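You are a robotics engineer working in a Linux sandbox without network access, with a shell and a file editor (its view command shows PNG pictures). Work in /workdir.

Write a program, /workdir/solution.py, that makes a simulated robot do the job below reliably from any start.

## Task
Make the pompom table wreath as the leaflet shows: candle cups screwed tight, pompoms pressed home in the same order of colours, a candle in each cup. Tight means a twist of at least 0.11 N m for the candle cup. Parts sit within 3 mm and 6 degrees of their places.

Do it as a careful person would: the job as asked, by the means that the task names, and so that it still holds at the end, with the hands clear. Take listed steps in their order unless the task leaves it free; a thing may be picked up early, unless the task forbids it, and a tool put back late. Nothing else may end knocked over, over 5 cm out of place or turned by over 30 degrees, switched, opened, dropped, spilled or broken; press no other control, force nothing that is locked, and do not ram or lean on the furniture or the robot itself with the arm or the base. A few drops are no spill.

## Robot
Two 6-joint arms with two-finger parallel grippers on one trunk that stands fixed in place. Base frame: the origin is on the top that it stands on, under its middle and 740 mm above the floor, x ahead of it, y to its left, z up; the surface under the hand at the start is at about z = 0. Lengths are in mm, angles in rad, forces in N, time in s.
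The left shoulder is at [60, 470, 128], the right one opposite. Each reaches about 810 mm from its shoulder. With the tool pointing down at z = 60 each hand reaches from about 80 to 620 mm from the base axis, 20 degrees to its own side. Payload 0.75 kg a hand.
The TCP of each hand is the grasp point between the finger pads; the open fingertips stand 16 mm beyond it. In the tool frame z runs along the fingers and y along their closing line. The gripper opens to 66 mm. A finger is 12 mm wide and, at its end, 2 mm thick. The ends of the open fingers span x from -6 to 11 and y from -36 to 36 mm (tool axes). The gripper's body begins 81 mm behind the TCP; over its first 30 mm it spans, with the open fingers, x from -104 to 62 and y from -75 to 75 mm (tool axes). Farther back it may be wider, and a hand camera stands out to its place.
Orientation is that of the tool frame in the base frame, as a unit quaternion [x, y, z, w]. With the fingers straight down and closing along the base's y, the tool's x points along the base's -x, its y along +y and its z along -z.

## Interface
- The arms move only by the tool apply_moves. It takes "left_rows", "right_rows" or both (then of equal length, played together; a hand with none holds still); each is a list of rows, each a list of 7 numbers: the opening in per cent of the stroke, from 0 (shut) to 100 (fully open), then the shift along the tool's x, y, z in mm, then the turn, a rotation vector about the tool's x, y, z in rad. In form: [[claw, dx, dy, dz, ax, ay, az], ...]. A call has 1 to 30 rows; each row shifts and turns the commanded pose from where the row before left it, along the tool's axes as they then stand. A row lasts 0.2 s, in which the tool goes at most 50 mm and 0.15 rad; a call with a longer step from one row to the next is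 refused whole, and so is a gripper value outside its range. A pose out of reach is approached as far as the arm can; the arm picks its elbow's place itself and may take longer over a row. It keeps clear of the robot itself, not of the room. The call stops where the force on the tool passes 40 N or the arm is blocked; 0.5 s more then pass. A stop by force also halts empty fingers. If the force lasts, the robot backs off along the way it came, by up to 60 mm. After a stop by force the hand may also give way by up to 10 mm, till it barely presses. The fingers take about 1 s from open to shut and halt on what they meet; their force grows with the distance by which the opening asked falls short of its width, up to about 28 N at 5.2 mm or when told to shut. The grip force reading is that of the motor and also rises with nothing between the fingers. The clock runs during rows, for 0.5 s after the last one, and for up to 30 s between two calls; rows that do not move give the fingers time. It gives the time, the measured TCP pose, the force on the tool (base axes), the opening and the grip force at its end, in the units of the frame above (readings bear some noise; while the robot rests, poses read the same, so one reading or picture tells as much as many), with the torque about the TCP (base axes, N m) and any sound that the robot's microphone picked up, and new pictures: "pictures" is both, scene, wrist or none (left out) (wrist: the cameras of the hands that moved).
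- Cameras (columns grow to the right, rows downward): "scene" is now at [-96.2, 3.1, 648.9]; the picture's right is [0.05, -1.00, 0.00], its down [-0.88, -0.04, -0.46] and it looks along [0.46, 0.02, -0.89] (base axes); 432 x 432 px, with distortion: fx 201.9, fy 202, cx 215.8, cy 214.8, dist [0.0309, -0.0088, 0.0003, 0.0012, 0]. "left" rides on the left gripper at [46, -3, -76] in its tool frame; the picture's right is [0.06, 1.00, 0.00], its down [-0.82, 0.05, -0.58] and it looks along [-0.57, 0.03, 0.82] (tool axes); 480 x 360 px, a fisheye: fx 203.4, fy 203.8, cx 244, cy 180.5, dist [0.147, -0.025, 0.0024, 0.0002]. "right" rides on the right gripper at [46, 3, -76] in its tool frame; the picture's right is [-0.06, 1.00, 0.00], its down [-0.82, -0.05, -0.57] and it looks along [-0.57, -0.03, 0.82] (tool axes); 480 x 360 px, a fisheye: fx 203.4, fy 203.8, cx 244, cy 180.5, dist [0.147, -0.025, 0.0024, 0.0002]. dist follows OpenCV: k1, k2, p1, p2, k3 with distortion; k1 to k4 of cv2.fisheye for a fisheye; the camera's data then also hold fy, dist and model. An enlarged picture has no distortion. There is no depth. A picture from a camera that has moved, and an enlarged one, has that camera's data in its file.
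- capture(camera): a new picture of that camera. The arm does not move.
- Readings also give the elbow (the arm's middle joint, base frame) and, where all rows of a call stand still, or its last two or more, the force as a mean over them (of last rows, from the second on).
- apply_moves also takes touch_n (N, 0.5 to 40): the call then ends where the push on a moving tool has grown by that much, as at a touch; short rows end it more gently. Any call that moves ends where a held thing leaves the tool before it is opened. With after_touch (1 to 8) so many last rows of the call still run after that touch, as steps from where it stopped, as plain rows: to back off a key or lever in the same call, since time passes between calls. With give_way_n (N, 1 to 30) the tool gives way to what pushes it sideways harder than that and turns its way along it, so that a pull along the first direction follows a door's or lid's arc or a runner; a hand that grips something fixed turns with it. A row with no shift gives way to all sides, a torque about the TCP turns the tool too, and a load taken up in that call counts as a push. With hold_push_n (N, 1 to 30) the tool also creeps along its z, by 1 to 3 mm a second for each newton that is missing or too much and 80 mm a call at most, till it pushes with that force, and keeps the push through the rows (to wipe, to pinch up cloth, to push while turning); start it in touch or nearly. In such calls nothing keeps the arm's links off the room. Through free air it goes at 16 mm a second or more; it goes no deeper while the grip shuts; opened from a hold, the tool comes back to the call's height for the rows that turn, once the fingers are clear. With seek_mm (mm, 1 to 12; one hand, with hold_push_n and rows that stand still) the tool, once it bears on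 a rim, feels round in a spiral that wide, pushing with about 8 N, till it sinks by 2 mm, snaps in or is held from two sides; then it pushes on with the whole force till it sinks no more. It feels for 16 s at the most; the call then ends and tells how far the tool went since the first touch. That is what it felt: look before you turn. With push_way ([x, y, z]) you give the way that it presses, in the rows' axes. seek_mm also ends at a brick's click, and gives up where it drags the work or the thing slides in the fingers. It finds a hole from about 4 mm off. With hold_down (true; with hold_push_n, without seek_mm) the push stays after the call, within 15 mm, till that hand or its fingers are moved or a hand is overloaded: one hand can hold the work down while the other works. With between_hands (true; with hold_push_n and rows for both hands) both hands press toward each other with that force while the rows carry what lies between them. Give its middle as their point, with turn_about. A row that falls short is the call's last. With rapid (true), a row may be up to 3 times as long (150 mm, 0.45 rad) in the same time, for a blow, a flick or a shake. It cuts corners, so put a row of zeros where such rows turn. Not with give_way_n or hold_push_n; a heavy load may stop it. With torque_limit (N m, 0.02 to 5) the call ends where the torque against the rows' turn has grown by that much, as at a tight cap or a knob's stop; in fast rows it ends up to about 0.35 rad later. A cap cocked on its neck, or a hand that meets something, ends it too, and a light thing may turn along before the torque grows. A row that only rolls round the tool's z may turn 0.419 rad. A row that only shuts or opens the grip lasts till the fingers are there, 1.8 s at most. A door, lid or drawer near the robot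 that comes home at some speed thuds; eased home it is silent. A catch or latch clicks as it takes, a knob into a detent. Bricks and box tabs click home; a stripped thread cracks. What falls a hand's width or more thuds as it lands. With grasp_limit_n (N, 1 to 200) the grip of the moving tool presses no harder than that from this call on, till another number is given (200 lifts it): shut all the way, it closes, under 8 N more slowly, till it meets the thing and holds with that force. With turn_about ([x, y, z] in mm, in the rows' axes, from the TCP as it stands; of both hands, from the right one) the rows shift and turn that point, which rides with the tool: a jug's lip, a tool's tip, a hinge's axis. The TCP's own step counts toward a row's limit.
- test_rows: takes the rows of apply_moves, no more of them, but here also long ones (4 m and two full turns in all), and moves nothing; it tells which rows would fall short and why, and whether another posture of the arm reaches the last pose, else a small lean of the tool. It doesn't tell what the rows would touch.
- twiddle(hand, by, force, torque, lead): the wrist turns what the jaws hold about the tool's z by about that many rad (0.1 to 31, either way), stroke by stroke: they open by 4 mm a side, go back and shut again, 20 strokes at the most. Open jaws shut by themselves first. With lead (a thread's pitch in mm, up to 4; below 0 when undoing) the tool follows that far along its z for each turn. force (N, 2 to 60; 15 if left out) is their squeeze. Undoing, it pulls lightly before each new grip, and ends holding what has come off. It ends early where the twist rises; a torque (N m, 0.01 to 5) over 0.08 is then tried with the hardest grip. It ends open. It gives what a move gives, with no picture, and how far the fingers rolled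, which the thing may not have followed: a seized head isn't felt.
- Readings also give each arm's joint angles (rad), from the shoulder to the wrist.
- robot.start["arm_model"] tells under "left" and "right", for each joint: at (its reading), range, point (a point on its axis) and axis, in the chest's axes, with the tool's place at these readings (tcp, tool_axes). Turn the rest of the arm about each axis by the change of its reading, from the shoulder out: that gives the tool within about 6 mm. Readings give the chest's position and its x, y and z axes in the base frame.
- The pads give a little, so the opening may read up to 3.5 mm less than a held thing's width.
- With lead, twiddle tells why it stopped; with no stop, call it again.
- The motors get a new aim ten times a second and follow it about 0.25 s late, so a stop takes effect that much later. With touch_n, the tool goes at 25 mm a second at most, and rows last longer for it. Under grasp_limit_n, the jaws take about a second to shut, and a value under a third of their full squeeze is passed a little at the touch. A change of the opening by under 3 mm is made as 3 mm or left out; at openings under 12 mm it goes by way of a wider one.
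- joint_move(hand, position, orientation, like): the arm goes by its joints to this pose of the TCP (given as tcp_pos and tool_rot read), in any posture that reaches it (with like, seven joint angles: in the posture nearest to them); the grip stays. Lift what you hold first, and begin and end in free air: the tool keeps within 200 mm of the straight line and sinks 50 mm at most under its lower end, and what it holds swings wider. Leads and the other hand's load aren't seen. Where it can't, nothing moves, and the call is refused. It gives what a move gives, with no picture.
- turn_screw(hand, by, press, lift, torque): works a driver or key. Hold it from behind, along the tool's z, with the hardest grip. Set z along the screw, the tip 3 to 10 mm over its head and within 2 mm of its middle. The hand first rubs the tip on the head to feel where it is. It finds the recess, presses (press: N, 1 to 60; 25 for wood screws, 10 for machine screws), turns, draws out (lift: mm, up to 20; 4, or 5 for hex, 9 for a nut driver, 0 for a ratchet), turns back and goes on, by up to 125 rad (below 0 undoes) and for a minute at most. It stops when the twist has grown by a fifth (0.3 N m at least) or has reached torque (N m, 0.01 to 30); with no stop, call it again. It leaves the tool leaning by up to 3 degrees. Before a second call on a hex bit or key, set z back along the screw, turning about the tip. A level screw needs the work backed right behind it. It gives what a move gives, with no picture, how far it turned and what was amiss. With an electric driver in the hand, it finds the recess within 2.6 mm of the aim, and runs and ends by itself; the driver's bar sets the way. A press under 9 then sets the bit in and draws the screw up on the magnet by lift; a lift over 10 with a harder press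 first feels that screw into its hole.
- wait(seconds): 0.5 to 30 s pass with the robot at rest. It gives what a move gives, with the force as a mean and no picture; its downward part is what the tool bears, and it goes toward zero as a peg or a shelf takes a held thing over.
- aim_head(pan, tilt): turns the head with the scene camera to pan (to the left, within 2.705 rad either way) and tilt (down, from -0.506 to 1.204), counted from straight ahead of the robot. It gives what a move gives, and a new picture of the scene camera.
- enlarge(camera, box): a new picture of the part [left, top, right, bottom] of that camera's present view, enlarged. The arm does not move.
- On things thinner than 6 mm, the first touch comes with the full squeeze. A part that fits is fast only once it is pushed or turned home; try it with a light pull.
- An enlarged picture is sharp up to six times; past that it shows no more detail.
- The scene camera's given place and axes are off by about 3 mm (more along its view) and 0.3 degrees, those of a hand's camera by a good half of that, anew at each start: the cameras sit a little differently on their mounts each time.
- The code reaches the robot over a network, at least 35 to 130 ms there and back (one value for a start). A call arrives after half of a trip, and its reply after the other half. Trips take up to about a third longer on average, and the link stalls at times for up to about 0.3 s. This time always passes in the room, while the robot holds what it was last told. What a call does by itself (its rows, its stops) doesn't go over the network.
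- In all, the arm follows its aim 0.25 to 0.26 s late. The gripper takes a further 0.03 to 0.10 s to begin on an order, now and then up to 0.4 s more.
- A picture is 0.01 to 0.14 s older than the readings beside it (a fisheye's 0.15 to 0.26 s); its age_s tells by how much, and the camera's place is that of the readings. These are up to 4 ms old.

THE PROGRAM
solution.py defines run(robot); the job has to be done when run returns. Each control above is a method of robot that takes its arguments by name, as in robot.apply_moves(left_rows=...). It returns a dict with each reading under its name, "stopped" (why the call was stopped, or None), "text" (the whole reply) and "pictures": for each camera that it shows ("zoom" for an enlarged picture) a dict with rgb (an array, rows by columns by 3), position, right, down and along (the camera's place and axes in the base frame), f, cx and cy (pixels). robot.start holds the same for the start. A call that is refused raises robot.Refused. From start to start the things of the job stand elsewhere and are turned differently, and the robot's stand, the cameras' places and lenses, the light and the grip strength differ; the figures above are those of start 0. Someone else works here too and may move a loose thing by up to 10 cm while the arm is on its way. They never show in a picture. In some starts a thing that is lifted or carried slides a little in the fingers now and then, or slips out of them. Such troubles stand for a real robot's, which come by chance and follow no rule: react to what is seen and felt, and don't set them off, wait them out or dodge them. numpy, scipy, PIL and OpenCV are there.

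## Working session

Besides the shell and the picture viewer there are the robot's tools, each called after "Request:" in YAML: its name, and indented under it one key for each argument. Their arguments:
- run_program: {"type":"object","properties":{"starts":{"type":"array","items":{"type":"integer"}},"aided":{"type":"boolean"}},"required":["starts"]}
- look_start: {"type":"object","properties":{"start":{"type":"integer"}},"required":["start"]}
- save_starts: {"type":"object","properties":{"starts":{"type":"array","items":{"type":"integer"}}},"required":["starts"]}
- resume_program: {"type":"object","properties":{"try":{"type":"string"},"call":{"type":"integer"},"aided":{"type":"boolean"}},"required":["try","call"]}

Start 0 reads:
clock: 0.0
left_tcp_pos: [347.7, 354.3, 266.1]
left_tool_rot: [0.001, 1.0, 0.004, -0.009]
left_force: [-0.1, 0.0, 0.0]
left_ft_torque: [0.0, -0.03, 0.01]
left_gripper_width: 65.9
left_grip_force: 0.1
left_joint angles: [0.382, -0.145, 0.0, 1.606, -0.002, 1.7, 0.38]
left_elbow: [74.9, 464.1, 432.9]
right_tcp_pos: [394.6, -469.9, 202.3]
right_tool_rot: [-0.002, 1.0, 0.0, -0.009]
right_force: [-0.2, 0.3, -1.3]
right_ft_torque: [-0.01, -0.03, -0.02]
right_gripper_width: 65.9
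right_grip_force: 0.1
right_joint angles: [0.0, -0.065, 0.0, 1.733, 0.0, 1.492, -0.005]
right_elbow: [100.1, -470.0, 430.9]
chest position: [0.1, -0.0, 127.9]
chest axes: [[1.0, 0.0, 0.0], [0.0, 1.0, 0.0], [0.0, 0.0, 1.0]]
head pan, tilt: [0.049, 1.089]
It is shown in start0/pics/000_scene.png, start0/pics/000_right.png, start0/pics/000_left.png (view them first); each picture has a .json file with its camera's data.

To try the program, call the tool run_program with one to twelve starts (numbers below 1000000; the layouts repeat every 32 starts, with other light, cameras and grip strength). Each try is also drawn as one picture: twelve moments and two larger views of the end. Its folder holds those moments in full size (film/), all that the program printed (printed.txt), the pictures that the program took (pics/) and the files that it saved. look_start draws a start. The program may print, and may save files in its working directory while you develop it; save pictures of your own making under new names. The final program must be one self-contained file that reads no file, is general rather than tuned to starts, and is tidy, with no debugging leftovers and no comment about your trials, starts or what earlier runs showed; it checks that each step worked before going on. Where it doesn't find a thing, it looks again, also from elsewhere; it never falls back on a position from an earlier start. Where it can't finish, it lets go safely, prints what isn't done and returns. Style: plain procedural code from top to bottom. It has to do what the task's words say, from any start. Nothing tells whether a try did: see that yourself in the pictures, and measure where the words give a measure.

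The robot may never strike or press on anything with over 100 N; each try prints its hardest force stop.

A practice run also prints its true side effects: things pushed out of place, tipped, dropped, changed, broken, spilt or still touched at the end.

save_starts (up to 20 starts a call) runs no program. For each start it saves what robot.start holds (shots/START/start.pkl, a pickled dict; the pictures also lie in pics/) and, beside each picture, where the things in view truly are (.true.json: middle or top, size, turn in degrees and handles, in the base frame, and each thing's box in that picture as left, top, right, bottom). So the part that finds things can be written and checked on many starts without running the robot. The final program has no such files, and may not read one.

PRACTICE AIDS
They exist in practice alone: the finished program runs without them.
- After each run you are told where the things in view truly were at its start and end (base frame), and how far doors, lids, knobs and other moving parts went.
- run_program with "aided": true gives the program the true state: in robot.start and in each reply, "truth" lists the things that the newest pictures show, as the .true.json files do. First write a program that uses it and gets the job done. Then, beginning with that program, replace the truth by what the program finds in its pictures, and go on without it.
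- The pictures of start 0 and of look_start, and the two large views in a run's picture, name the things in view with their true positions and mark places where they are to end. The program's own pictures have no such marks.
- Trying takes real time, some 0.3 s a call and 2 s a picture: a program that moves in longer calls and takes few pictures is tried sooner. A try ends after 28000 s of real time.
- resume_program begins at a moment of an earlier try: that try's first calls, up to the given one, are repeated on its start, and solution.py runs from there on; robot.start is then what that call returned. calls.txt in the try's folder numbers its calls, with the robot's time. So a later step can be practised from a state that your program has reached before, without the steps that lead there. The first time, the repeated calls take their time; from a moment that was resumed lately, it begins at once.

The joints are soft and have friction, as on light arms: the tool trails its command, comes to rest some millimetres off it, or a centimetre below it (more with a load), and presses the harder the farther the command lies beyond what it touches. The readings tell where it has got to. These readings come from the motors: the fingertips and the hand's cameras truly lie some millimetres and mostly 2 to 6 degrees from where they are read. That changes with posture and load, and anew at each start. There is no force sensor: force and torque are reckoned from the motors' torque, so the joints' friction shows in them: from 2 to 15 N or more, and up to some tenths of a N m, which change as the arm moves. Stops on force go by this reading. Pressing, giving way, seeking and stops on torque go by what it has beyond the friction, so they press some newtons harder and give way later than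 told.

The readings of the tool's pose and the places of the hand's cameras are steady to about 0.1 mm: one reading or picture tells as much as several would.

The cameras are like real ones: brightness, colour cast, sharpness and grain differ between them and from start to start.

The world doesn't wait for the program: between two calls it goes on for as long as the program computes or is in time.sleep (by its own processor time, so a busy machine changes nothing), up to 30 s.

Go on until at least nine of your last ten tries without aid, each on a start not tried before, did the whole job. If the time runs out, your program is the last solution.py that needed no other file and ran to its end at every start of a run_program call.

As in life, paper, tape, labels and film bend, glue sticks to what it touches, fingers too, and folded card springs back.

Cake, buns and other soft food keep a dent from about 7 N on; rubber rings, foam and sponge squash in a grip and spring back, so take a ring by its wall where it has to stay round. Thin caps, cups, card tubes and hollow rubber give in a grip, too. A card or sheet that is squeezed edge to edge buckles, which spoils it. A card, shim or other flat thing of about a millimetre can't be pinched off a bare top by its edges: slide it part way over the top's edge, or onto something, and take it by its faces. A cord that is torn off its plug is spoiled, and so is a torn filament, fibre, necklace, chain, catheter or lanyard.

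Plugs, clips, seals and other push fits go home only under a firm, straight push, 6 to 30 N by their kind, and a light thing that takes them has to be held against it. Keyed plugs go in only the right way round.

```bash
cd /workdir; ls -laR . | head -50; nproc; free -g; python3 -c "import sys; print(sys.version)"; pip list 2>/dev/null | head -50
```

```text
.:
total 16
drwxr-xr-x  4 agent agent 4096 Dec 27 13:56 .
drwxr-xr-x 22 root  root  4096 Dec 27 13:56 ..
drwxr-xr-x  2 agent agent 4096 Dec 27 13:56 pics
drwxr-xr-x  3 agent agent 4096 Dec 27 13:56 start0

./pics:
total 8
drwxr-xr-x 2 agent agent 4096 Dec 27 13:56 .
drwxr-xr-x 4 agent agent 4096 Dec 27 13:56 ..

./start0:
total 12
drwxr-xr-x 3 agent agent 4096 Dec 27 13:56 .
drwxr-xr-x 4 agent agent 4096 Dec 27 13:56 ..
drwxr-xr-x 2 agent agent 4096 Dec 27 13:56 pics

./start0/pics:
total 784
drwxr-xr-x 2 agent agent   4096 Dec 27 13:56 .
drwxr-xr-x 3 agent agent   4096 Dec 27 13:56 ..
-rw-r--r-- 1 agent agent    269 Jan  1  1970 000_left.json
-rw-r--r-- 1 agent agent 218878 Jan  1  1970 000_left.png
-rw-r--r-- 1 agent agent    272 Jan  1  1970 000_right.json
-rw-r--r-- 1 agent agent 261545 Jan  1  1970 000_right.png
-rw-r--r-- 1 agent agent    271 Jan  1  1970 000_scene.json
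-rw-r--r-- 1 agent agent 298360 Jan  1  1970 000_scene.png
2
               total        used        free      shared  buff/cache   available
Mem:               3           0           3           0           0           3
Swap:              0           0           0
3.13.15 (main, Aug  5 2026, 12:25:43) [GCC 15.3.0]
```

View /workdir/start0/pics/000_scene.png

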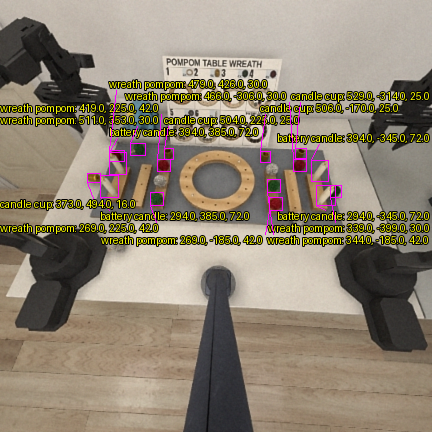

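View /workdir/start0/pics/000_right.png

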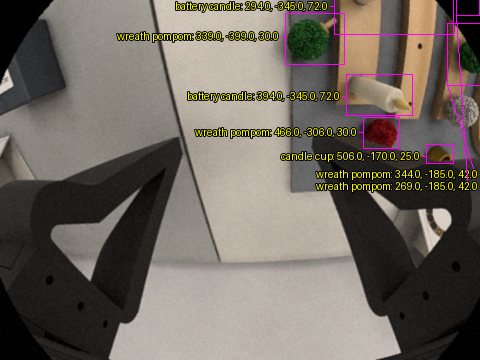

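View /workdir/start0/pics/000_left.png

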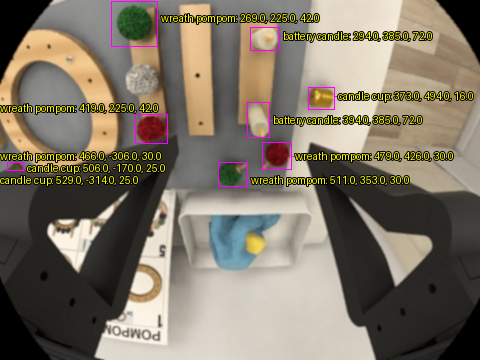

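Request:
save_starts:
  starts: [0,1,2,3,4,5,6,7,8,9,10,11,12,13,14,15,16,17,18,19]

```text
shots/0: start.pkl, pics/000_scene.true.json, pics/000_right.true.json, pics/000_left.true.json
shots/1: start.pkl, pics/000_scene.true.json, pics/000_right.true.json, pics/000_left.true.json
shots/2: start.pkl, pics/000_scene.true.json, pics/000_right.true.json, pics/000_left.true.json
shots/3: start.pkl, pics/000_scene.true.json, pics/000_right.true.json, pics/000_left.true.json
shots/4: start.pkl, pics/000_scene.true.json, pics/000_right.true.json, pics/000_left.true.json
shots/5: start.pkl, pics/000_scene.true.json, pics/000_right.true.json, pics/000_left.true.json
shots/6: start.pkl, pics/000_scene.true.json, pics/000_right.true.json, pics/000_left.true.json
shots/7: start.pkl, pics/000_scene.true.json, pics/000_right.true.json, pics/000_left.true.json
shots/8: start.pkl, pics/000_scene.true.json, pics/000_right.true.json, pics/000_left.true.json
shots/9: start.pkl, pics/000_scene.true.json, pics/000_right.true.json, pics/000_left.true.json
shots/10: start.pkl, pics/000_scene.true.json, pics/000_right.true.json, pics/000_left.true.json
shots/11: start.pkl, pics/000_scene.true.json, pics/000_right.true.json, pics/000_left.true.json
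shots/12: start.pkl, pics/000_scene.true.json, pics/000_right.true.json, pics/000_left.true.json
shots/13: start.pkl, pics/000_scene.true.json, pics/000_right.true.json, pics/000_left.true.json
shots/14: start.pkl, pics/000_scene.true.json, pics/000_right.true.json, pics/000_left.true.json
shots/15: start.pkl, pics/000_scene.true.json, pics/000_right.true.json, pics/000_left.true.json
shots/16: start.pkl, pics/000_scene.true.json, pics/000_right.true.json, pics/000_left.true.json
shots/17: start.pkl, pics/000_scene.true.json, pics/000_right.true.json, pics/000_left.true.json
shots/18: start.pkl, pics/000_scene.true.json, pics/000_right.true.json, pics/000_left.true.json
shots/19: start.pkl, pics/000_scene.true.json, pics/000_right.true.json, pics/000_left.true.json
```

```bash
cd /workdir; cat start0/pics/*.json; python3 -c "
import numpy, scipy, PIL, cv2
print(numpy.__version__, scipy.__version__, PIL.__version__, cv2.__version__)"; python3 -m pip list 2>/dev/null; ls -R shots | head -30; which gcc g++ cc
```

```text
{"position": [303.2, 351.2, 343.6], "right": [-0.0576, 0.9982, 0.0107], "down": [0.8263, 0.0416, 0.5617], "along": [0.5602, 0.0412, -0.8273], "f": 203.4, "cx": 244.0, "cy": 180.5, "fy": 203.8, "dist": [0.147, -0.025, 0.0024, 0.0002], "model": "fisheye", "age_s": 0.178}{"position": [349.8, -468.3, 279.3], "right": [0.0567, 0.9984, -0.0003], "down": [0.8268, -0.0469, 0.5605], "along": [0.5596, -0.0321, -0.8281], "f": 203.4, "cx": 244.0, "cy": 180.5, "fy": 203.8, "dist": [0.147, -0.025, 0.0024, 0.0002], "model": "fisheye", "age_s": 0.174}{"position": [-96.2, 3.1, 648.9], "right": [0.0491, -0.9988, 0.0], "down": [-0.8849, -0.0435, -0.4638], "along": [0.4633, 0.0228, -0.8859], "f": 201.9, "cx": 215.8, "cy": 214.8, "fy": 202.0, "dist": [0.0309, -0.0088, 0.0003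, 0.0012, 0], "model": "radial", "age_s": 0.128}2.3.5 1.16.1 12.3.0 4.12.0
shots:
0
1
10
11
12
13
14
15
16
17
18
19
2
3
4
5
6
7
8
9

shots/0:
pics
start.pkl

shots/0/pics:
000_left.json
000_left.png
000_left.true.jsonwhich: no gcc in (/usr/local/sbin:/usr/local/bin:/usr/sbin:/usr/bin:/sbin:/bin)
which: no g++ in (/usr/local/sbin:/usr/local/bin:/usr/sbin:/usr/bin:/sbin:/bin)
which: no cc in (/usr/local/sbin:/usr/local/bin:/usr/sbin:/usr/bin:/sbin:/bin)
```

```bash
cd /workdir; cat shots/0/pics/000_scene.true.json; echo; python3 -c "
import pickle
s=pickle.load(open('shots/0/start.pkl','rb'))
for k,v in s.items():
    if k=='pictures':
        for c,p in v.items(): print(c,{a:(b if a!='rgb' else b.shape) for a,b in p.items()})
    else: print(k,':',v)
"
```

```text
{"time_s": 0.0, "things": [{"name": "battery candle", "centre": [294.0, 385.0, 72.0], "size": [22.0, 22.0, 125.0], "yaw": -90.0, "tilt": 0, "foot_top_z": [9.0, 134.0], "box": [100, 175, 118, 197]}, {"name": "battery candle", "centre": [394.0, 385.0, 72.0], "size": [22.0, 22.0, 125.0], "yaw": -90.0, "tilt": 0, "foot_top_z": [9.0, 134.0], "box": [109, 152, 126, 174]}, {"name": "battery candle", "centre": [294.0, -345.0, 72.0], "size": [22.0, 22.0, 125.0], "yaw": -90.0, "tilt": 0, "foot_top_z": [9.0, 134.0], "box": [316, 185, 335, 205]}, {"name": "battery candle", "centre": [394.0, -345.0, 72.0], "size": [22.0, 22.0, 125.0], "yaw": -90.0, "tilt": 0, "foot_top_z": [9.0, 134.0], "box": [311, 160, 328, 181]}, {"name": "candle cup", "centre": [373.0, 494.0, 16.0], "size": [32.0, 32.0, 31.0], "yaw": -5.0, "tilt": 91, "foot_top_z": [-7.0, 38.0], "box": [87, 173, 100, 182]}, {"name": "candle cup", "centre": [504.0, 225.0, 25.0], "size": [32.0, 32.0, 31.0], "yaw": -90.0, "tilt": 0, "foot_top_z": [9.0, 40.0], "box": [164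, 148, 173, 159]}, {"name": "candle cup", "centre": [506.0, -170.0, 25.0], "size": [32.0, 32.0, 31.0], "yaw": 99.0, "tilt": 0, "foot_top_z": [9.0, 40.0], "box": [260, 151, 270, 162]}, {"name": "candle cup", "centre": [529.0, -314.0, 25.0], "size": [32.0, 32.0, 31.0], "yaw": 125.0, "tilt": 0, "foot_top_z": [9.0, 40.0], "box": [295, 148, 306, 158]}, {"name": "wreath pompom", "centre": [511.0, 353.0, 30.0], "size": [43.0, 43.0, 59.0], "yaw": 43.0, "tilt": 90, "foot_top_z": [9.0, 52.0], "box": [130, 143, 145, 155]}, {"name": "wreath pompom", "centre": [339.0, -399.0, 30.0], "size": [43.0, 43.0, 59.0], "yaw": 43.0, "tilt": 90, "foot_top_z": [9.0, 52.0], "box": [330, 185, 341, 197]}, {"name": "wreath pompom", "centre": [269.0, 225.0, 42.0], "size": [43.0, 43.0, 59.0], "yaw": -90.0, "tilt": 0, "foot_top_z": [12.0, 71.0], "box": [150, 192, 163, 205]}, {"name": "wreath pompom", "centre": [344.0, -185.0, 42.0], "size": [43.0, 43.0, 59.0], "yaw": -90.0, "tilt": 0, "foot_top_z": [12.0, 71.0], "box": [267, 179, 280, 192]}, {"name": "wreath pompom", "centre": [419.0, 225.0, 42.0], "size": [43.0, 43.0, 59.0], "yaw": -90.0, "tilt": 0, "foot_top_z": [12.0, 71.0], "box": [157, 159, 170, 171]}, {"name": "wreath pompom", "centre": [466.0, -306.0, 30.0], "size": [43.0, 43.0, 59.0], "yaw": -132.0, "tilt": 90, "foot_top_z": [9.0, 52.0], "box": [293, 159, 306, 171]}, {"name": "wreath pompom", "centre": [479.0, 426.0, 30.0], "size": [43.0, 43.0, 59.0], "yaw": -120.0, "tilt": 90, "foot_top_z": [9.0, 52.0], "box": [109, 150, 124, 161]}, {"name": "wreath pompom", "centre": [269.0, -185.0, 42.0], "size": [43.0, 43.0, 59.0], "yaw": -90.0, "tilt": 0, "foot_top_z": [12.0, 71.0], "box": [269, 197, 282, 210]}]}
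stopped : None
text : clock: 0.0
left_tcp_pos: [347.7, 354.3, 266.1]
left_tool_rot: [0.001, 1.0, 0.004, -0.009]
left_force: [-0.1, 0.0, 0.0]
left_ft_torque: [0.0, -0.03, 0.01]
left_gripper_width: 65.9
left_grip_force: 0.1
left_joint angles: [0.382, -0.145, 0.0, 1.606, -0.002, 1.7, 0.38]
left_elbow: [74.9, 464.1, 432.9]
right_tcp_pos: [394.6, -469.9, 202.3]
right_tool_rot: [-0.002, 1.0, 0.0, -0.009]
right_force: [-0.2, 0.3, -1.3]
right_ft_torque: [-0.01, -0.03, -0.02]
right_gripper_width: 65.9
right_grip_force: 0.1
right_joint angles: [0.0, -0.065, 0.0, 1.733, 0.0, 1.492, -0.005]
right_elbow: [100.1, -470.0, 430.9]
chest position: [0.1, -0.0, 127.9]
chest axes: [[1.0, 0.0, 0.0], [0.0, 1.0, 0.0], [0.0, 0.0, 1.0]]
head pan, tilt: [0.049, 1.089]
clock : 0.0
left_tcp_pos : [347.7, 354.3, 266.1]
left_tool_rot : [0.001, 1.0, 0.004, -0.009]
left_force : [-0.1, 0.0, 0.0]
left_ft_torque : [0.0, -0.03, 0.01]
left_gripper_width : 65.9
left_grip_force : 0.1
left_joint angles : [0.382, -0.145, 0.0, 1.606, -0.002, 1.7, 0.38]
left_elbow : [74.9, 464.1, 432.9]
right_tcp_pos : [394.6, -469.9, 202.3]
right_tool_rot : [-0.002, 1.0, 0.0, -0.009]
right_force : [-0.2, 0.3, -1.3]
right_ft_torque : [-0.01, -0.03, -0.02]
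right_gripper_width : 65.9
right_grip_force : 0.1
right_joint angles : [0.0, -0.065, 0.0, 1.733, 0.0, 1.492, -0.005]
right_elbow : [100.1, -470.0, 430.9]
chest position : [0.1, -0.0, 127.9]
chest axes : [[1.0, 0.0, 0.0], [0.0, 1.0, 0.0], [0.0, 0.0, 1.0]]
head pan, tilt : [0.049, 1.089]
scene {'position': array([-96.2,   3.1, 648.9]), 'right': array([ 0.0491, -0.9988,  0.    ]), 'down': array([-0.8849, -0.0435, -0.4638]), 'along': array([ 0.4633,  0.0228, -0.8859]), 'f': 201.9, 'cx': 215.8, 'cy': 214.8, 'fy': 202.0, 'dist': array([ 0.0309, -0.0088,  0.0003,  0.0012,  0.    ]), 'model': 'radial', 'age_s': 0.128, 'rgb': (432, 432, 3)}
right {'position': array([ 349.8, -468.3,  279.3]), 'right': array([ 5.670e-02,  9.984e-01, -3.000e-04]), 'down': array([ 0.8268, -0.0469,  0.5605]), 'along': array([ 0.5596, -0.0321, -0.8281]), 'f': 203.4, 'cx': 244.0, 'cy': 180.5, 'fy': 203.8, 'dist': array([ 0.147 , -0.025 ,  0.0024,  0.0002]), 'model': 'fisheye', 'age_s': 0.174, 'rgb': (360, 480, 3)}
left {'position': array([303.2, 351.2, 343.6]), 'right': array([-0.0576,  0.9982,  0.0107]), 'down': array([0.8263, 0.0416, 0.5617]), 'along': array([ 0.5602,  0.0412, -0.8273]), 'f': 203.4, 'cx': 244.0, 'cy': 180.5, 'fy': 203.8, 'dist': array([ 0.147 , -0.025 ,  0.0024,  0.0002]), 'model': 'fisheye', 'age_s': 0.178, 'rgb': (360, 480, 3)}
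arm_model : {'left': {'at': [0.3831, -0.14434, 0.0, 1.60623, -0.00175, 1.69995, 0.38066], 'range': [[-3.05433, 3.05433], [-1.81514, 1.22173], [0.0, 0.0], [0.03491, 3.10669], [-3.05433, 3.05433], [-1.8326, 2.19911], [-3.05433, 3.05433]], 'point': [[60.0, 470.0, -48.0], [60.0, 470.0, 0.0], [60.0, 470.0, 0.0], [74.6, 464.1, 305.5], [259.0, 389.8, 327.2], [351.2, 352.7, 338.1], [349.3, 353.6, 233.4]], 'axis': [[0.0, 0.0, -1.0], [0.3737, 0.9275, 0.0], [0.0, 0.0, 0.0], [0.3737, 0.9275, 0.0], [-0.922, 0.3715, -0.1087], [0.3736, 0.9276, 0.0017], [0.0182, -0.0091, 0.9998]], 'slides': [False, False, False, False, False, False, False], 'tcp': [347.7, 354.5, 138.4], 'tool_axes': [[-0.9998, 0.0013, 0.0175], [0.0014, 1.0, 0.0091], [-0.0175, 0.0091, -0.9998]]}, 'right': {'at': [0.00035, -0.06493, 0.0, 1.73294, -0.00017, 1.49243, -0.00454], 'range': [[-3.05433, 3.05433], [-1.81514, 1.22173], [0.0, 0.0], [0.03491, 3.10669], [-3.05433, 3.05433], [-1.8326, 2.19911], [-3.05433, 3.05433]], 'point': [[60.0, -470.0, -48.0], [60.0, -470.0, 0.0], [60.0, -470.0, 0.0], [100.0, -470.0, 303.3], [299.0, -469.9, 283.9], [398.5, -469.9, 274.1], [396.6, -469.9, 169.4]], 'axis': [[0.0, 0.0, 1.0], [-0.0004, 1.0, 0.0], [0.0, 0.0, 0.0], [-0.0004, 1.0, 0.0], [0.9953, 0.0004, -0.0971], [-0.0004, 1.0, -0.0001], [-0.0189, -0.0001, -0.9998]], 'slides': [False, False, False, False, False, False, False], 'tcp': [394.8, -469.9, 74.4], 'tool_axes': [[-0.9998, -0.0042, 0.0181], [-0.0042, 1.0, 0.0], [-0.0181, -0.0001, -0.9998]]}}
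```

Request:
save_starts:
  starts: [20,21,22,23,24,25,26,27,28,29,30,31]

```text
shots/20: start.pkl, pics/000_scene.true.json, pics/000_right.true.json, pics/000_left.true.json
shots/21: start.pkl, pics/000_scene.true.json, pics/000_right.true.json, pics/000_left.true.json
shots/22: start.pkl, pics/000_scene.true.json, pics/000_right.true.json, pics/000_left.true.json
shots/23: start.pkl, pics/000_scene.true.json, pics/000_right.true.json, pics/000_left.true.json
shots/24: start.pkl, pics/000_scene.true.json, pics/000_right.true.json, pics/000_left.true.json
shots/25: start.pkl, pics/000_scene.true.json, pics/000_right.true.json, pics/000_left.true.json
shots/26: start.pkl, pics/000_scene.true.json, pics/000_right.true.json, pics/000_left.true.json
shots/27: start.pkl, pics/000_scene.true.json, pics/000_right.true.json, pics/000_left.true.json
shots/28: start.pkl, pics/000_scene.true.json, pics/000_right.true.json, pics/000_left.true.json
shots/29: start.pkl, pics/000_scene.true.json, pics/000_right.true.json, pics/000_left.true.json
shots/30: start.pkl, pics/000_scene.true.json, pics/000_right.true.json, pics/000_left.true.json
shots/31: start.pkl, pics/000_scene.true.json, pics/000_right.true.json, pics/000_left.true.json
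```

```bash
cd /workdir; mkdir -p v; cat > solution.py <<'EOF'
import numpy as np
from PIL import Image
def run(robot):
    def sv(r,n):
        for c,p in r["pictures"].items():
            Image.fromarray(p["rgb"]).save(f"{n}_{c}.png")
            print(n,c,{a:(b if a!='rgb' else b.shape) for a,b in p.items()})
    print(robot.start.keys())
    print(robot.start.get("truth"))
    r=robot.enlarge(camera="scene",box=[150,45,290,165]); sv(r,"leaf")
    r=robot.enlarge(camera="scene",box=[160,50,230,120]); sv(r,"leaf1")
    r=robot.enlarge(camera="scene",box=[215,50,285,120]); sv(r,"leaf2")
    r=robot.enlarge(camera="scene",box=[160,90,230,160]); sv(r,"leaf3")
    r=robot.enlarge(camera="scene",box=[215,90,285,160]); sv(r,"leaf4")
    r=robot.enlarge(camera="scene",box=[175,140,260,225]); sv(r,"ring")
    r=robot.enlarge(camera="scene",box=[80,125,190,235]); sv(r,"L")
    r=robot.enlarge(camera="scene",box=[245,125,355,235]); sv(r,"R")
    r=robot.enlarge(camera="left",box=[0,10,130,160]); sv(r,"lring")
    print(r.keys()); print(r["text"])
    print(r.get("truth"))
    print(dir(robot))
EOF
python3 -c "
from PIL import Image
import pickle
ims=[Image.fromarray(pickle.load(open(f'shots/{i}/start.pkl','rb'))['pictures']['scene']['rgb']).crop((50,30,390,290)).resize((510,390),Image.LANCZOS) for i in range(12)]
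W=Image.new('RGB',(510*3,390*4))
for i,m in enumerate(ims): W.paste(m,((i%3)*510,(i//3)*390))
W.save('v/m.png')
"
```

```text
(no output)
```

Request:
run_program:
  starts: [0]
  aided: true

```text
start 0: the program ran to its end; ended at 2 s after 9 calls; force stops 0; side effects: none; picture: runs/003_start0/film.png
truly, at the start (base frame, mm): battery candle middle [294.0, 385.0, 72.0], turned -90.0 degrees; battery candle middle [394.0, 385.0, 72.0], turned -90.0 degrees; battery candle middle [294.0, -345.0, 72.0], turned -90.0 degrees; battery candle middle [394.0, -345.0, 72.0], turned -90.0 degrees; candle cup middle [373.0, 494.0, 16.0], turned -5.0 degrees; candle cup middle [504.0, 225.0, 25.0], turned -90.0 degrees; candle cup middle [506.0, -170.0, 25.0], turned 99.0 degrees; candle cup middle [529.0, -314.0, 25.0], turned 125.0 degrees; wreath pompom middle [511.0, 353.0, 30.0], turned 43.0 degrees; wreath pompom middle [339.0, -399.0, 30.0], turned 43.0 degrees; wreath pompom middle [269.0, 225.0, 42.0], turned -90.0 degrees; wreath pompom middle [344.0, -185.0, 42.0], turned -90.0 degrees; wreath pompom middle [419.0, 225.0, 42.0], turned -90.0 degrees; wreath pompom middle [466.0, -306.0, 30.0], turned -132.0 degrees; wreath pompom middle [479.0, 426.0, 30.0], turned -120.0 degrees; wreath pompom middle [269.0, -185.0, 42.0], turned -90.0 degrees
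truly, at the end (base frame, mm): battery candle middle [294.0, 385.0, 72.0], turned -90.0 degrees; battery candle middle [394.0, 385.0, 72.0], turned -90.0 degrees; battery candle middle [294.0, -345.0, 72.0], turned -90.0 degrees; battery candle middle [394.0, -345.0, 72.0], turned -90.0 degrees; candle cup middle [373.0, 494.0, 16.0], turned -5.0 degrees; candle cup middle [504.0, 225.0, 25.0], turned -90.0 degrees; candle cup middle [506.0, -170.0, 25.0], turned 99.0 degrees; candle cup middle [529.0, -314.0, 25.0], turned 125.0 degrees; wreath pompom middle [511.0, 353.0, 30.0], turned 43.0 degrees; wreath pompom middle [339.0, -399.0, 30.0], turned 43.0 degrees; wreath pompom middle [269.0, 225.0, 42.0], turned -90.0 degrees; wreath pompom middle [344.0, -185.0, 42.0], turned -90.0 degrees; wreath pompom middle [419.0, 225.0, 42.0], turned -90.0 degrees; wreath pompom middle [466.0, -306.0, 30.0], turned -132.0 degrees; wreath pompom middle [479.0, 426.0, 30.0], turned -120.0 degrees; wreath pompom middle [269.0, -185.0, 42.0], turned -90.0 degrees
0], 'size': [22.0, 22.0, 125.0], 'yaw': -90.0, 'tilt': 0, 'foot_top_z': [9.0, 134.0]}, {'name': 'battery candle', 'centre': [294.0, -345.0, 72.0], 'size': [22.0, 22.0, 125.0], 'yaw': -90.0, 'tilt': 0, 'foot_top_z': [9.0, 134.0]}, {'name': 'battery candle', 'centre': [394.0, -345.0, 72.0], 'size': [22.0, 22.0, 125.0], 'yaw': -90.0, 'tilt': 0, 'foot_top_z': [9.0, 134.0]}, {'name': 'candle cup', 'centre': [373.0, 494.0, 16.0], 'size': [32.0, 32.0, 31.0], 'yaw': -5.0, 'tilt': 91, 'foot_top_z': [-7.0, 38.0]}, {'name': 'candle cup', 'centre': [504.0, 225.0, 25.0], 'size': [32.0, 32.0, 31.0], 'yaw': -90.0, 'tilt': 0, 'foot_top_z': [9.0, 40.0]}, {'name': 'candle cup', 'centre': [506.0, -170.0, 25.0], 'size': [32.0, 32.0, 31.0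], 'yaw': 99.0, 'tilt': 0, 'foot_top_z': [9.0, 40.0]}, {'name': 'candle cup', 'centre': [529.0, -314.0, 25.0], 'size': [32.0, 32.0, 31.0], 'yaw': 125.0, 'tilt': 0, 'foot_top_z': [9.0, 40.0]}, {'name': 'wreath pompom', 'centre': [511.0, 353.0, 30.0], 'size': [43.0, 43.0, 59.0], 'yaw': 43.0, 'tilt': 90, 'foot_top_z': [9.0, 52.0]}, {'name': 'wreath pompom', 'centre': [339.0, -399.0, 30.0], 'size': [43.0, 43.0, 59.0], 'yaw': 43.0, 'tilt': 90, 'foot_top_z': [9.0, 52.0]}, {'name': 'wreath pompom', 'centre': [269.0, 225.0, 42.0], 'size': [43.0, 43.0, 59.0], 'yaw': -90.0, 'tilt': 0, 'foot_top_z': [12.0, 71.0]}, {'name': 'wreath pompom', 'centre': [344.0, -185.0, 42.0], 'size': [43.0, 43.0, 59.0], 'yaw': -90.0, 'tilt': 0, 'foot_top_z': [12.0, 71.0]}, {'name': 'wreath pompom', 'centre': [419.0, 225.0, 42.0], 'size': [43.0, 43.0, 59.0], 'yaw': -90.0, 'tilt': 0, 'foot_top_z': [12.0, 71.0]}, {'name': 'wreath pompom', 'centre': [466.0, -306.0, 30.0], 'size': [43.0, 43.0, 59.0], 'yaw': -132.0, 'tilt': 90, 'foot_top_z': [9.0, 52.0]}, {'name': 'wreath pompom', 'centre': [479.0, 426.0, 30.0], 'size': [43.0, 43.0, 59.0], 'yaw': -120.0, 'tilt': 90, 'foot_top_z': [9.0, 52.0]}, {'name': 'wreath pompom', 'centre': [269.0, -185.0, 42.0], 'size': [43.0, 43.0, 59.0], 'yaw': -90.0, 'tilt': 0, 'foot_top_z': [12.0, 71.0]}]
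['Refused', '__class__', '__delattr__', '__dict__', '__dir__', '__doc__', '__eq__', '__firstlineno__', '__format__', '__ge__', '__getattr__', '__getattribute__', '__getstate__', '__gt__', '__hash__', '__init__', '__init_subclass__', '__le__', '__lt__', '__module__', '__ne__', '__new__', '__reduce__', '__reduce_ex__', '__repr__', '__setattr__', '__sizeof__', '__static_attributes__', '__str__', '__subclasshook__', '__weakref__', '_answer', '_n', 'start']
```

View /workdir/v/m.png

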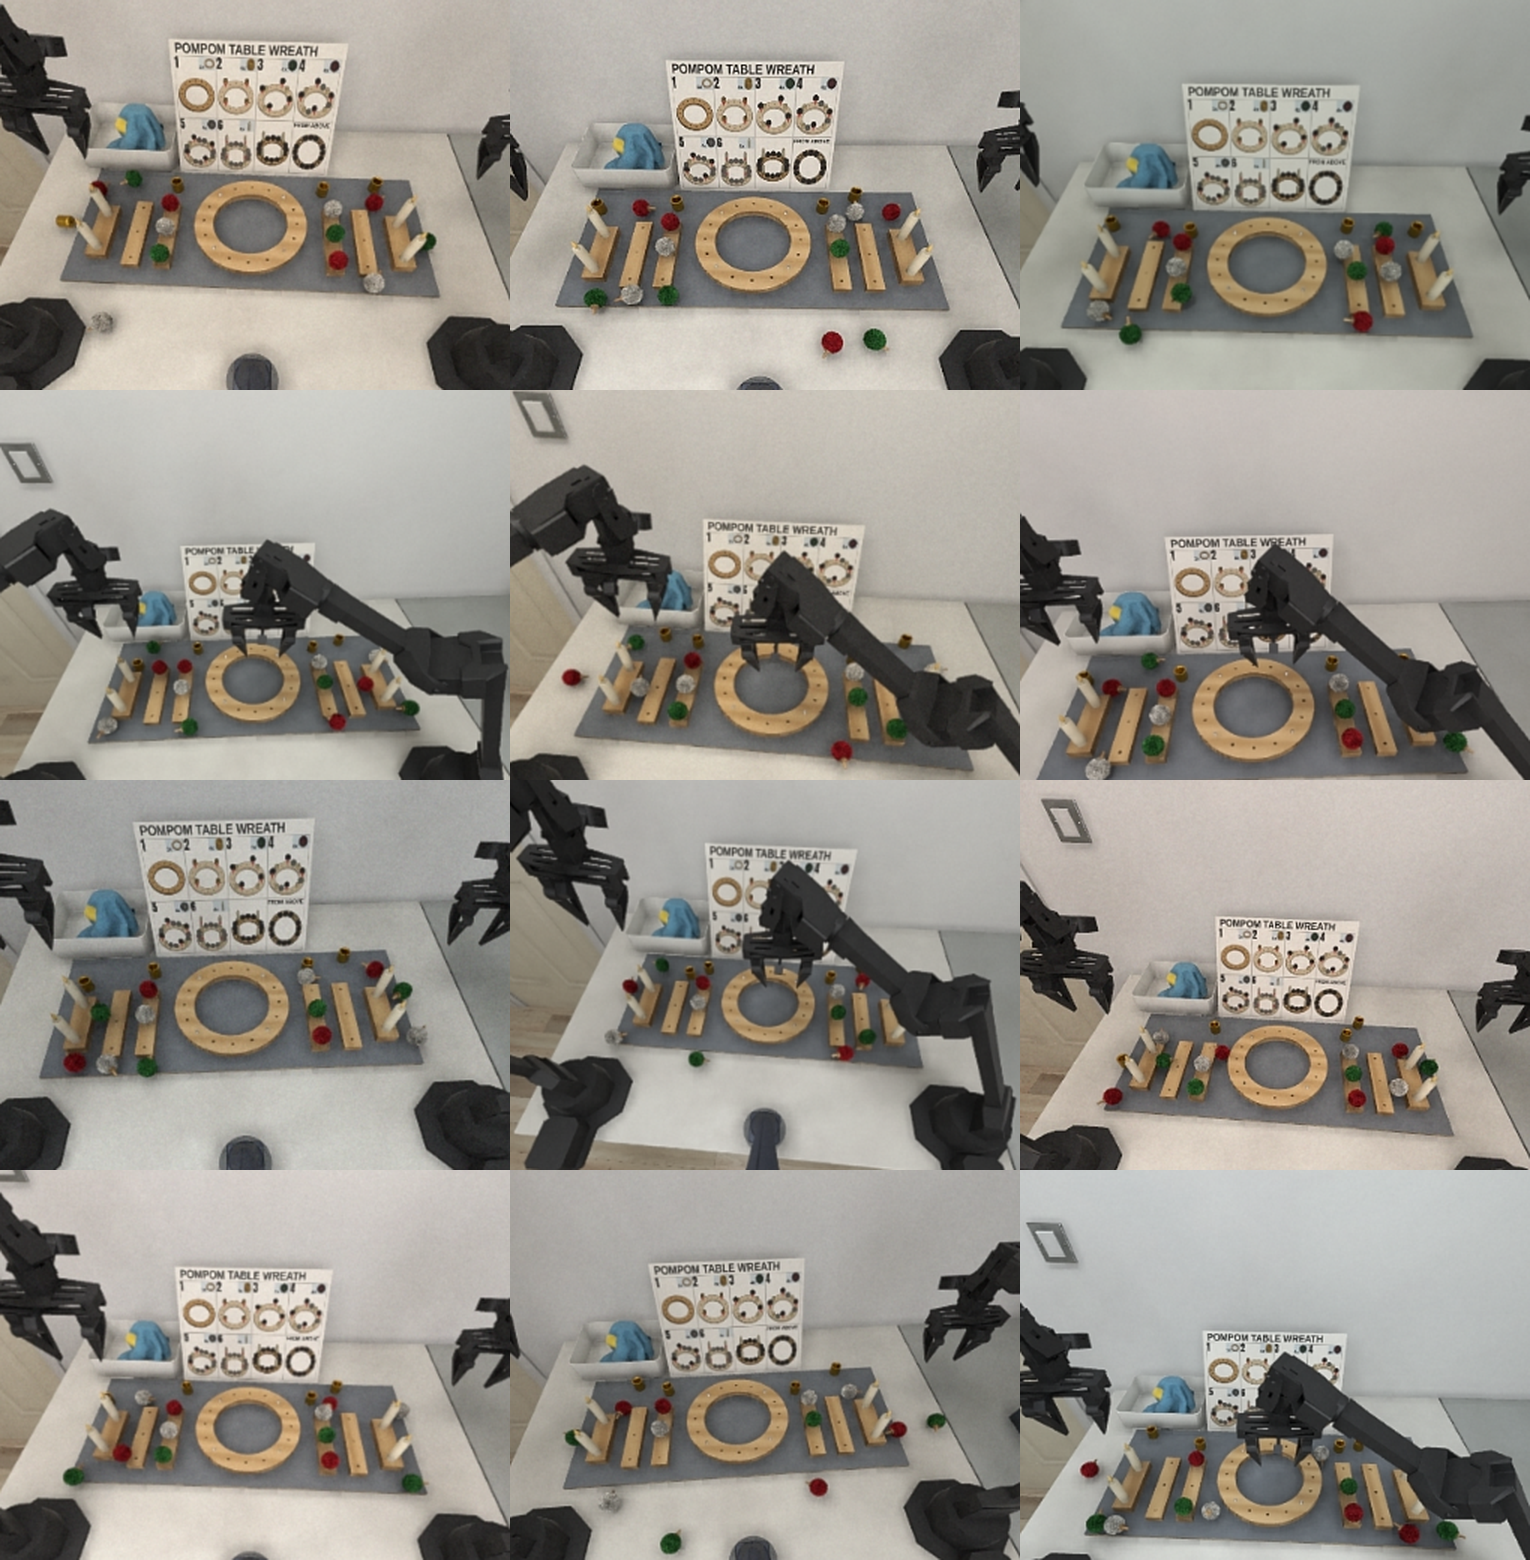

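```bash
cd /workdir; ls -R runs/003_start0; cat runs/003_start0/printed.txt | cut -c1-700 | head -60; cat runs/003_start0/calls.txt
```

```text
runs/003_start0:
L_zoom.png
R_zoom.png
calls.txt
film
film.png
leaf1_zoom.png
leaf2_zoom.png
leaf3_zoom.png
leaf4_zoom.png
leaf_zoom.png
lring_zoom.png
pics
printed.txt
ring_zoom.png
solution.py

runs/003_start0/film:
00_0s.png
01_0s.png
02_0s.png
03_0s.png
04_0s.png
05_0s.png
06_2s.png
07_2s.png
08_2s.png
09_2s.png
10_2s.png
11_2s.png

runs/003_start0/pics:
000_left.json
000_left.png
000_right.json
000_right.png
000_scene.json
000_scene.png
001_zoom.json
001_zoom.png
002_zoom.json
002_zoom.png
003_zoom.json
003_zoom.png
004_zoom.json
004_zoom.png
005_zoom.json
005_zoom.png
006_zoom.json
006_zoom.png
007_zoom.json
007_zoom.png
008_zoom.json
008_zoom.png
009_zoom.json
009_zoom.png
dict_keys(['stopped', 'text', 'clock', 'left_tcp_pos', 'left_tool_rot', 'left_force', 'left_ft_torque', 'left_gripper_width', 'left_grip_force', 'left_joint angles', 'left_elbow', 'right_tcp_pos', 'right_tool_rot', 'right_force', 'right_ft_torque', 'right_gripper_width', 'right_grip_force', 'right_joint angles', 'right_elbow', 'chest position', 'chest axes', 'head pan, tilt', 'truth', 'pictures', 'arm_model'])
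[{'name': 'battery candle', 'centre': [294.0, 385.0, 72.0], 'size': [22.0, 22.0, 125.0], 'yaw': -90.0, 'tilt': 0, 'foot_top_z': [9.0, 134.0]}, {'name': 'battery candle', 'centre': [394.0, 385.0, 72.0], 'size': [22.0, 22.0, 125.0], 'yaw': -90.0, 'tilt': 0, 'foot_top_z': [9.0, 134.0]}, {'name': 'battery candle', 'centre': [294.0, -345.0, 72.0], 'size': [22.0, 22.0, 125.0], 'yaw': -90.0, 'tilt': 0, 'foot_top_z': [9.0, 134.0]}, {'name': 'battery candle', 'centre': [394.0, -345.0, 72.0], 'size': [22.0, 22.0, 125.0], 'yaw': -90.0, 'tilt': 0, 'foot_top_z': [9.0, 134.0]}, {'name': 'candle cup', 'centre': [373.0, 494.0, 16.0], 'size': [32.0, 32.0, 31.0], 'yaw': -5.0, 'tilt': 91, 'foot_top_z': [-7.0, 
leaf zoom {'position': array([-96.2,   3.1, 648.9]), 'right': array([ 0.0491, -0.9988,  0.    ]), 'down': array([-0.8849, -0.0435, -0.4638]), 'along': array([ 0.4633,  0.0228, -0.8859]), 'f': 626.2, 'cx': 203.3, 'cy': 551.6, 'age_s': 0.131, 'rgb': (432, 432, 3)}
leaf1 zoom {'position': array([-96.2,   3.1, 648.9]), 'right': array([ 0.0491, -0.9988,  0.    ]), 'down': array([-0.8849, -0.0435, -0.4638]), 'along': array([ 0.4633,  0.0228, -0.8859]), 'f': 1254.5, 'cx': 344.3, 'cy': 1012.2, 'age_s': 0.109, 'rgb': (432, 432, 3)}
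leaf2 zoom {'position': array([-96.2,   3.1, 648.9]), 'right': array([ 0.0491, -0.9988,  0.    ]), 'down': array([-0.8849, -0.0435, -0.4638]), 'along': array([ 0.4633,  0.0228, -0.8859]), 'f': 1257.3, 'cx': 5.8, 'cy': 1013.2, 'age_s': 0.114, 'rgb': (432, 432, 3)}
leaf3 zoom {'position': array([-96.2,   3.1, 648.9]), 'right': array([ 0.0491, -0.9988,  0.    ]), 'down': array([-0.8849, -0.0435, -0.4638]), 'along': array([ 0.4633,  0.0228, -0.8859]), 'f': 1248.8, 'cx': 344.2, 'cy': 766.7, 'age_s': 0.108, 'rgb': (432, 432, 3)}
leaf4 zoom {'position': array([-96.2,   3.1, 648.9]), 'right': array([ 0.0491, -0.9988,  0.    ]), 'down': array([-0.8849, -0.0435, -0.4638]), 'along': array([ 0.4633,  0.0228, -0.8859]), 'f': 1253.0, 'cx': 5.3, 'cy': 768.1, 'age_s': 0.106, 'rgb': (432, 432, 3)}
ring zoom {'position': array([-96.2,   3.1, 648.9]), 'right': array([ 0.0491, -0.9988,  0.    ]), 'down': array([-0.8849, -0.0435, -0.4638]), 'along': array([ 0.4633,  0.0228, -0.8859]), 'f': 1027.6, 'cx': 207.5, 'cy': 379.6, 'age_s': 0.114, 'rgb': (432, 432, 3)}
L zoom {'position': array([-96.2,   3.1, 648.9]), 'right': array([ 0.0491, -0.9988,  0.    ]), 'down': array([-0.8849, -0.0435, -0.4638]), 'along': array([ 0.4633,  0.0228, -0.8859]), 'f': 796.9, 'cx': 532.0, 'cy': 352.3, 'age_s': 0.112, 'rgb': (432, 432, 3)}
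R zoom {'position': array([-96.2,   3.1, 648.9]), 'right': array([ 0.0491, -0.9988,  0.    ]), 'down': array([-0.8849, -0.0435, -0.4638]), 'along': array([ 0.4633,  0.0228, -0.8859]), 'f': 797.5, 'cx': -112.1, 'cy': 352.2, 'age_s': 0.126, 'rgb': (432, 432, 3)}
lring zoom {'position': array([303.2, 351.2, 343.5]), 'right': array([-0.0576,  0.9982,  0.0106]), 'down': array([0.8261, 0.0417, 0.5619]), 'along': array([ 0.5605,  0.0411, -0.8272]), 'f': 235.6, 'cx': 505.1, 'cy': 505.1, 'age_s': 0.181, 'rgb': (480, 480, 3)}
dict_keys(['stopped', 'text', '1.16 times; it has an f, cx and cy of its own', 'truth', 'pictures'])
1.16 times; it has an f, cx and cy of its own
[{'name': 'battery candle', 'centre': [294.0, 385.0, 72.0], 'size': [22.0, 22.0, 125.0], 'yaw': -90.0, 'tilt': 0, 'foot_top_z': [9.0, 134.0]}, {'name': 'battery candle', 'centre': [394.0, 385.0, 72.0], 'size': [22.0, 22.0, 125.0], 'yaw': -90.0, 'tilt': 0, 'foot_top_z': [9.0, 134.0]}, {'name': 'battery candle', 'centre': [294.0, -345.0, 72.0], 'size': [22.0, 22.0, 125.0], 'yaw': -90.0, 'tilt': 0, 'foot_top_z': [9.0, 134.0]}, {'name': 'battery candle', 'centre': [394.0, -345.0, 72.0], 'size': [22.0, 22.0, 125.0], 'yaw': -90.0, 'tilt': 0, 'foot_top_z': [9.0, 134.0]}, {'name': 'candle cup', 'centre': [373.0, 494.0, 16.0], 'size': [32.0, 32.0, 31.0], 'yaw': -5.0, 'tilt': 91, 'foot_top_z': [-7.0, 
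['Refused', '__class__', '__delattr__', '__dict__', '__dir__', '__doc__', '__eq__', '__firstlineno__', '__format__', '__ge__', '__getattr__', '__getattribute__', '__getstate__', '__gt__', '__hash__', '__init__', '__init_subclass__', '__le__', '__lt__', '__module__', '__ne__', '__new__', '__reduce__', '__reduce_ex__', '__repr__', '__setattr__', '__sizeof__', '__static_attributes__', '__str__', '__subclasshook__', '__weakref__', '_answer', '_n', 'start']
1 0.1 s enlarge
2 0.3 s enlarge
3 0.6 s enlarge
4 0.8 s enlarge
5 1.0 s enlarge
6 1.3 s enlarge
7 1.5 s enlarge
8 1.8 s enlarge
9 2.1 s enlarge
```

View /workdir/runs/003_start0/film.png

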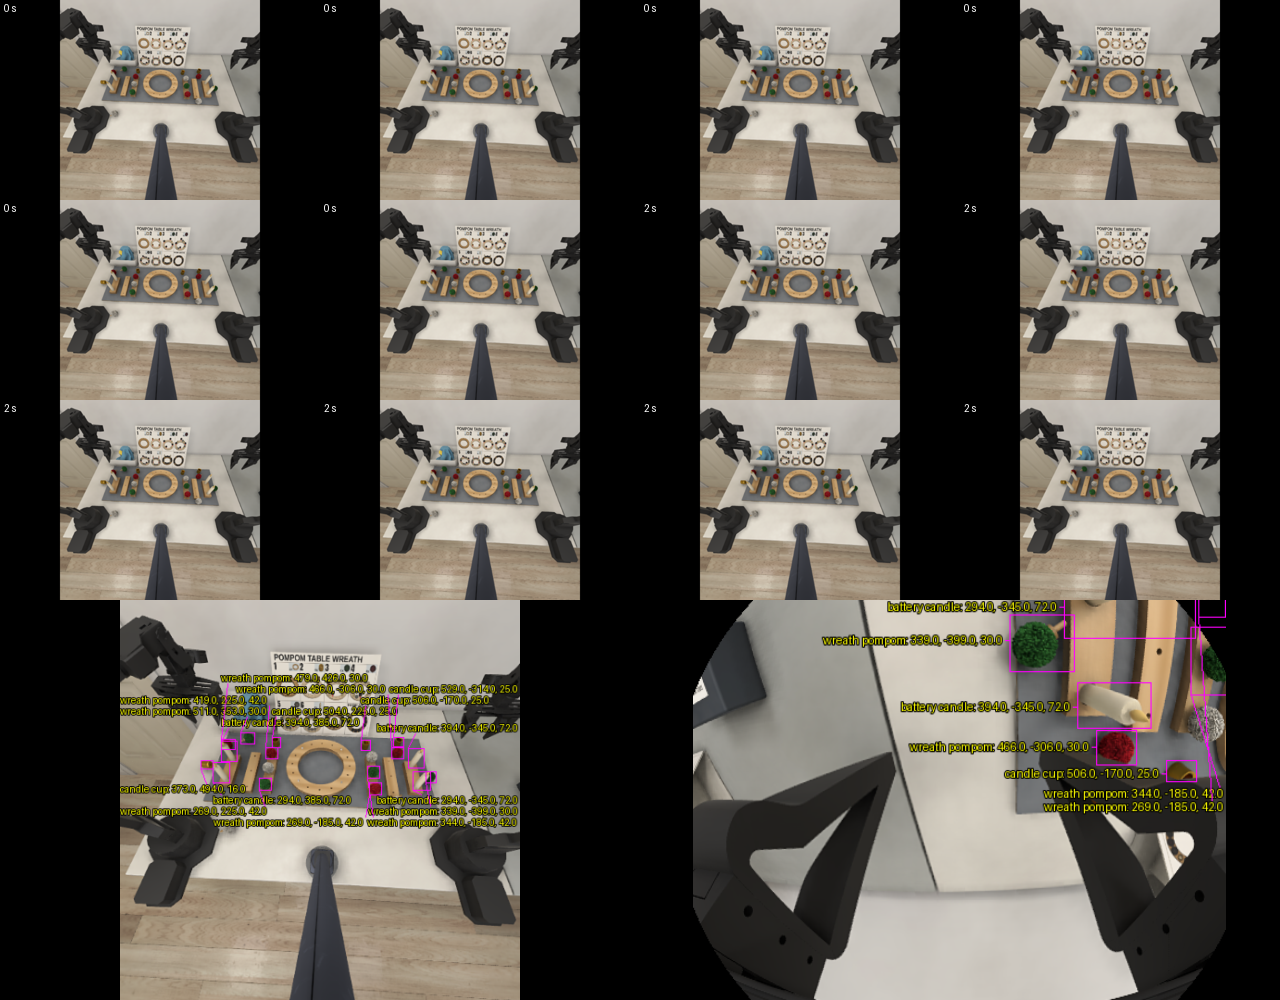

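```bash
cd /workdir; python3 -c "
from PIL import Image
d='runs/003_start0/'
W=Image.new('RGB',(1500,1500))
for i,n in enumerate(['leaf1','leaf2','leaf3','leaf4']): W.paste(Image.open(d+n+'_zoom.png').resize((750,750),Image.LANCZOS),((i%2)*750,(i//2)*750))
W.save('v/m.png')
W=Image.new('RGB',(1500,1500))
for i,n in enumerate(['ring','lring','L','R']): W.paste(Image.open(d+n+'_zoom.png').resize((750,750),Image.LANCZOS),((i%2)*750,(i//2)*750))
W.save('v/m2.png')
"
```

```text
(no output)
```

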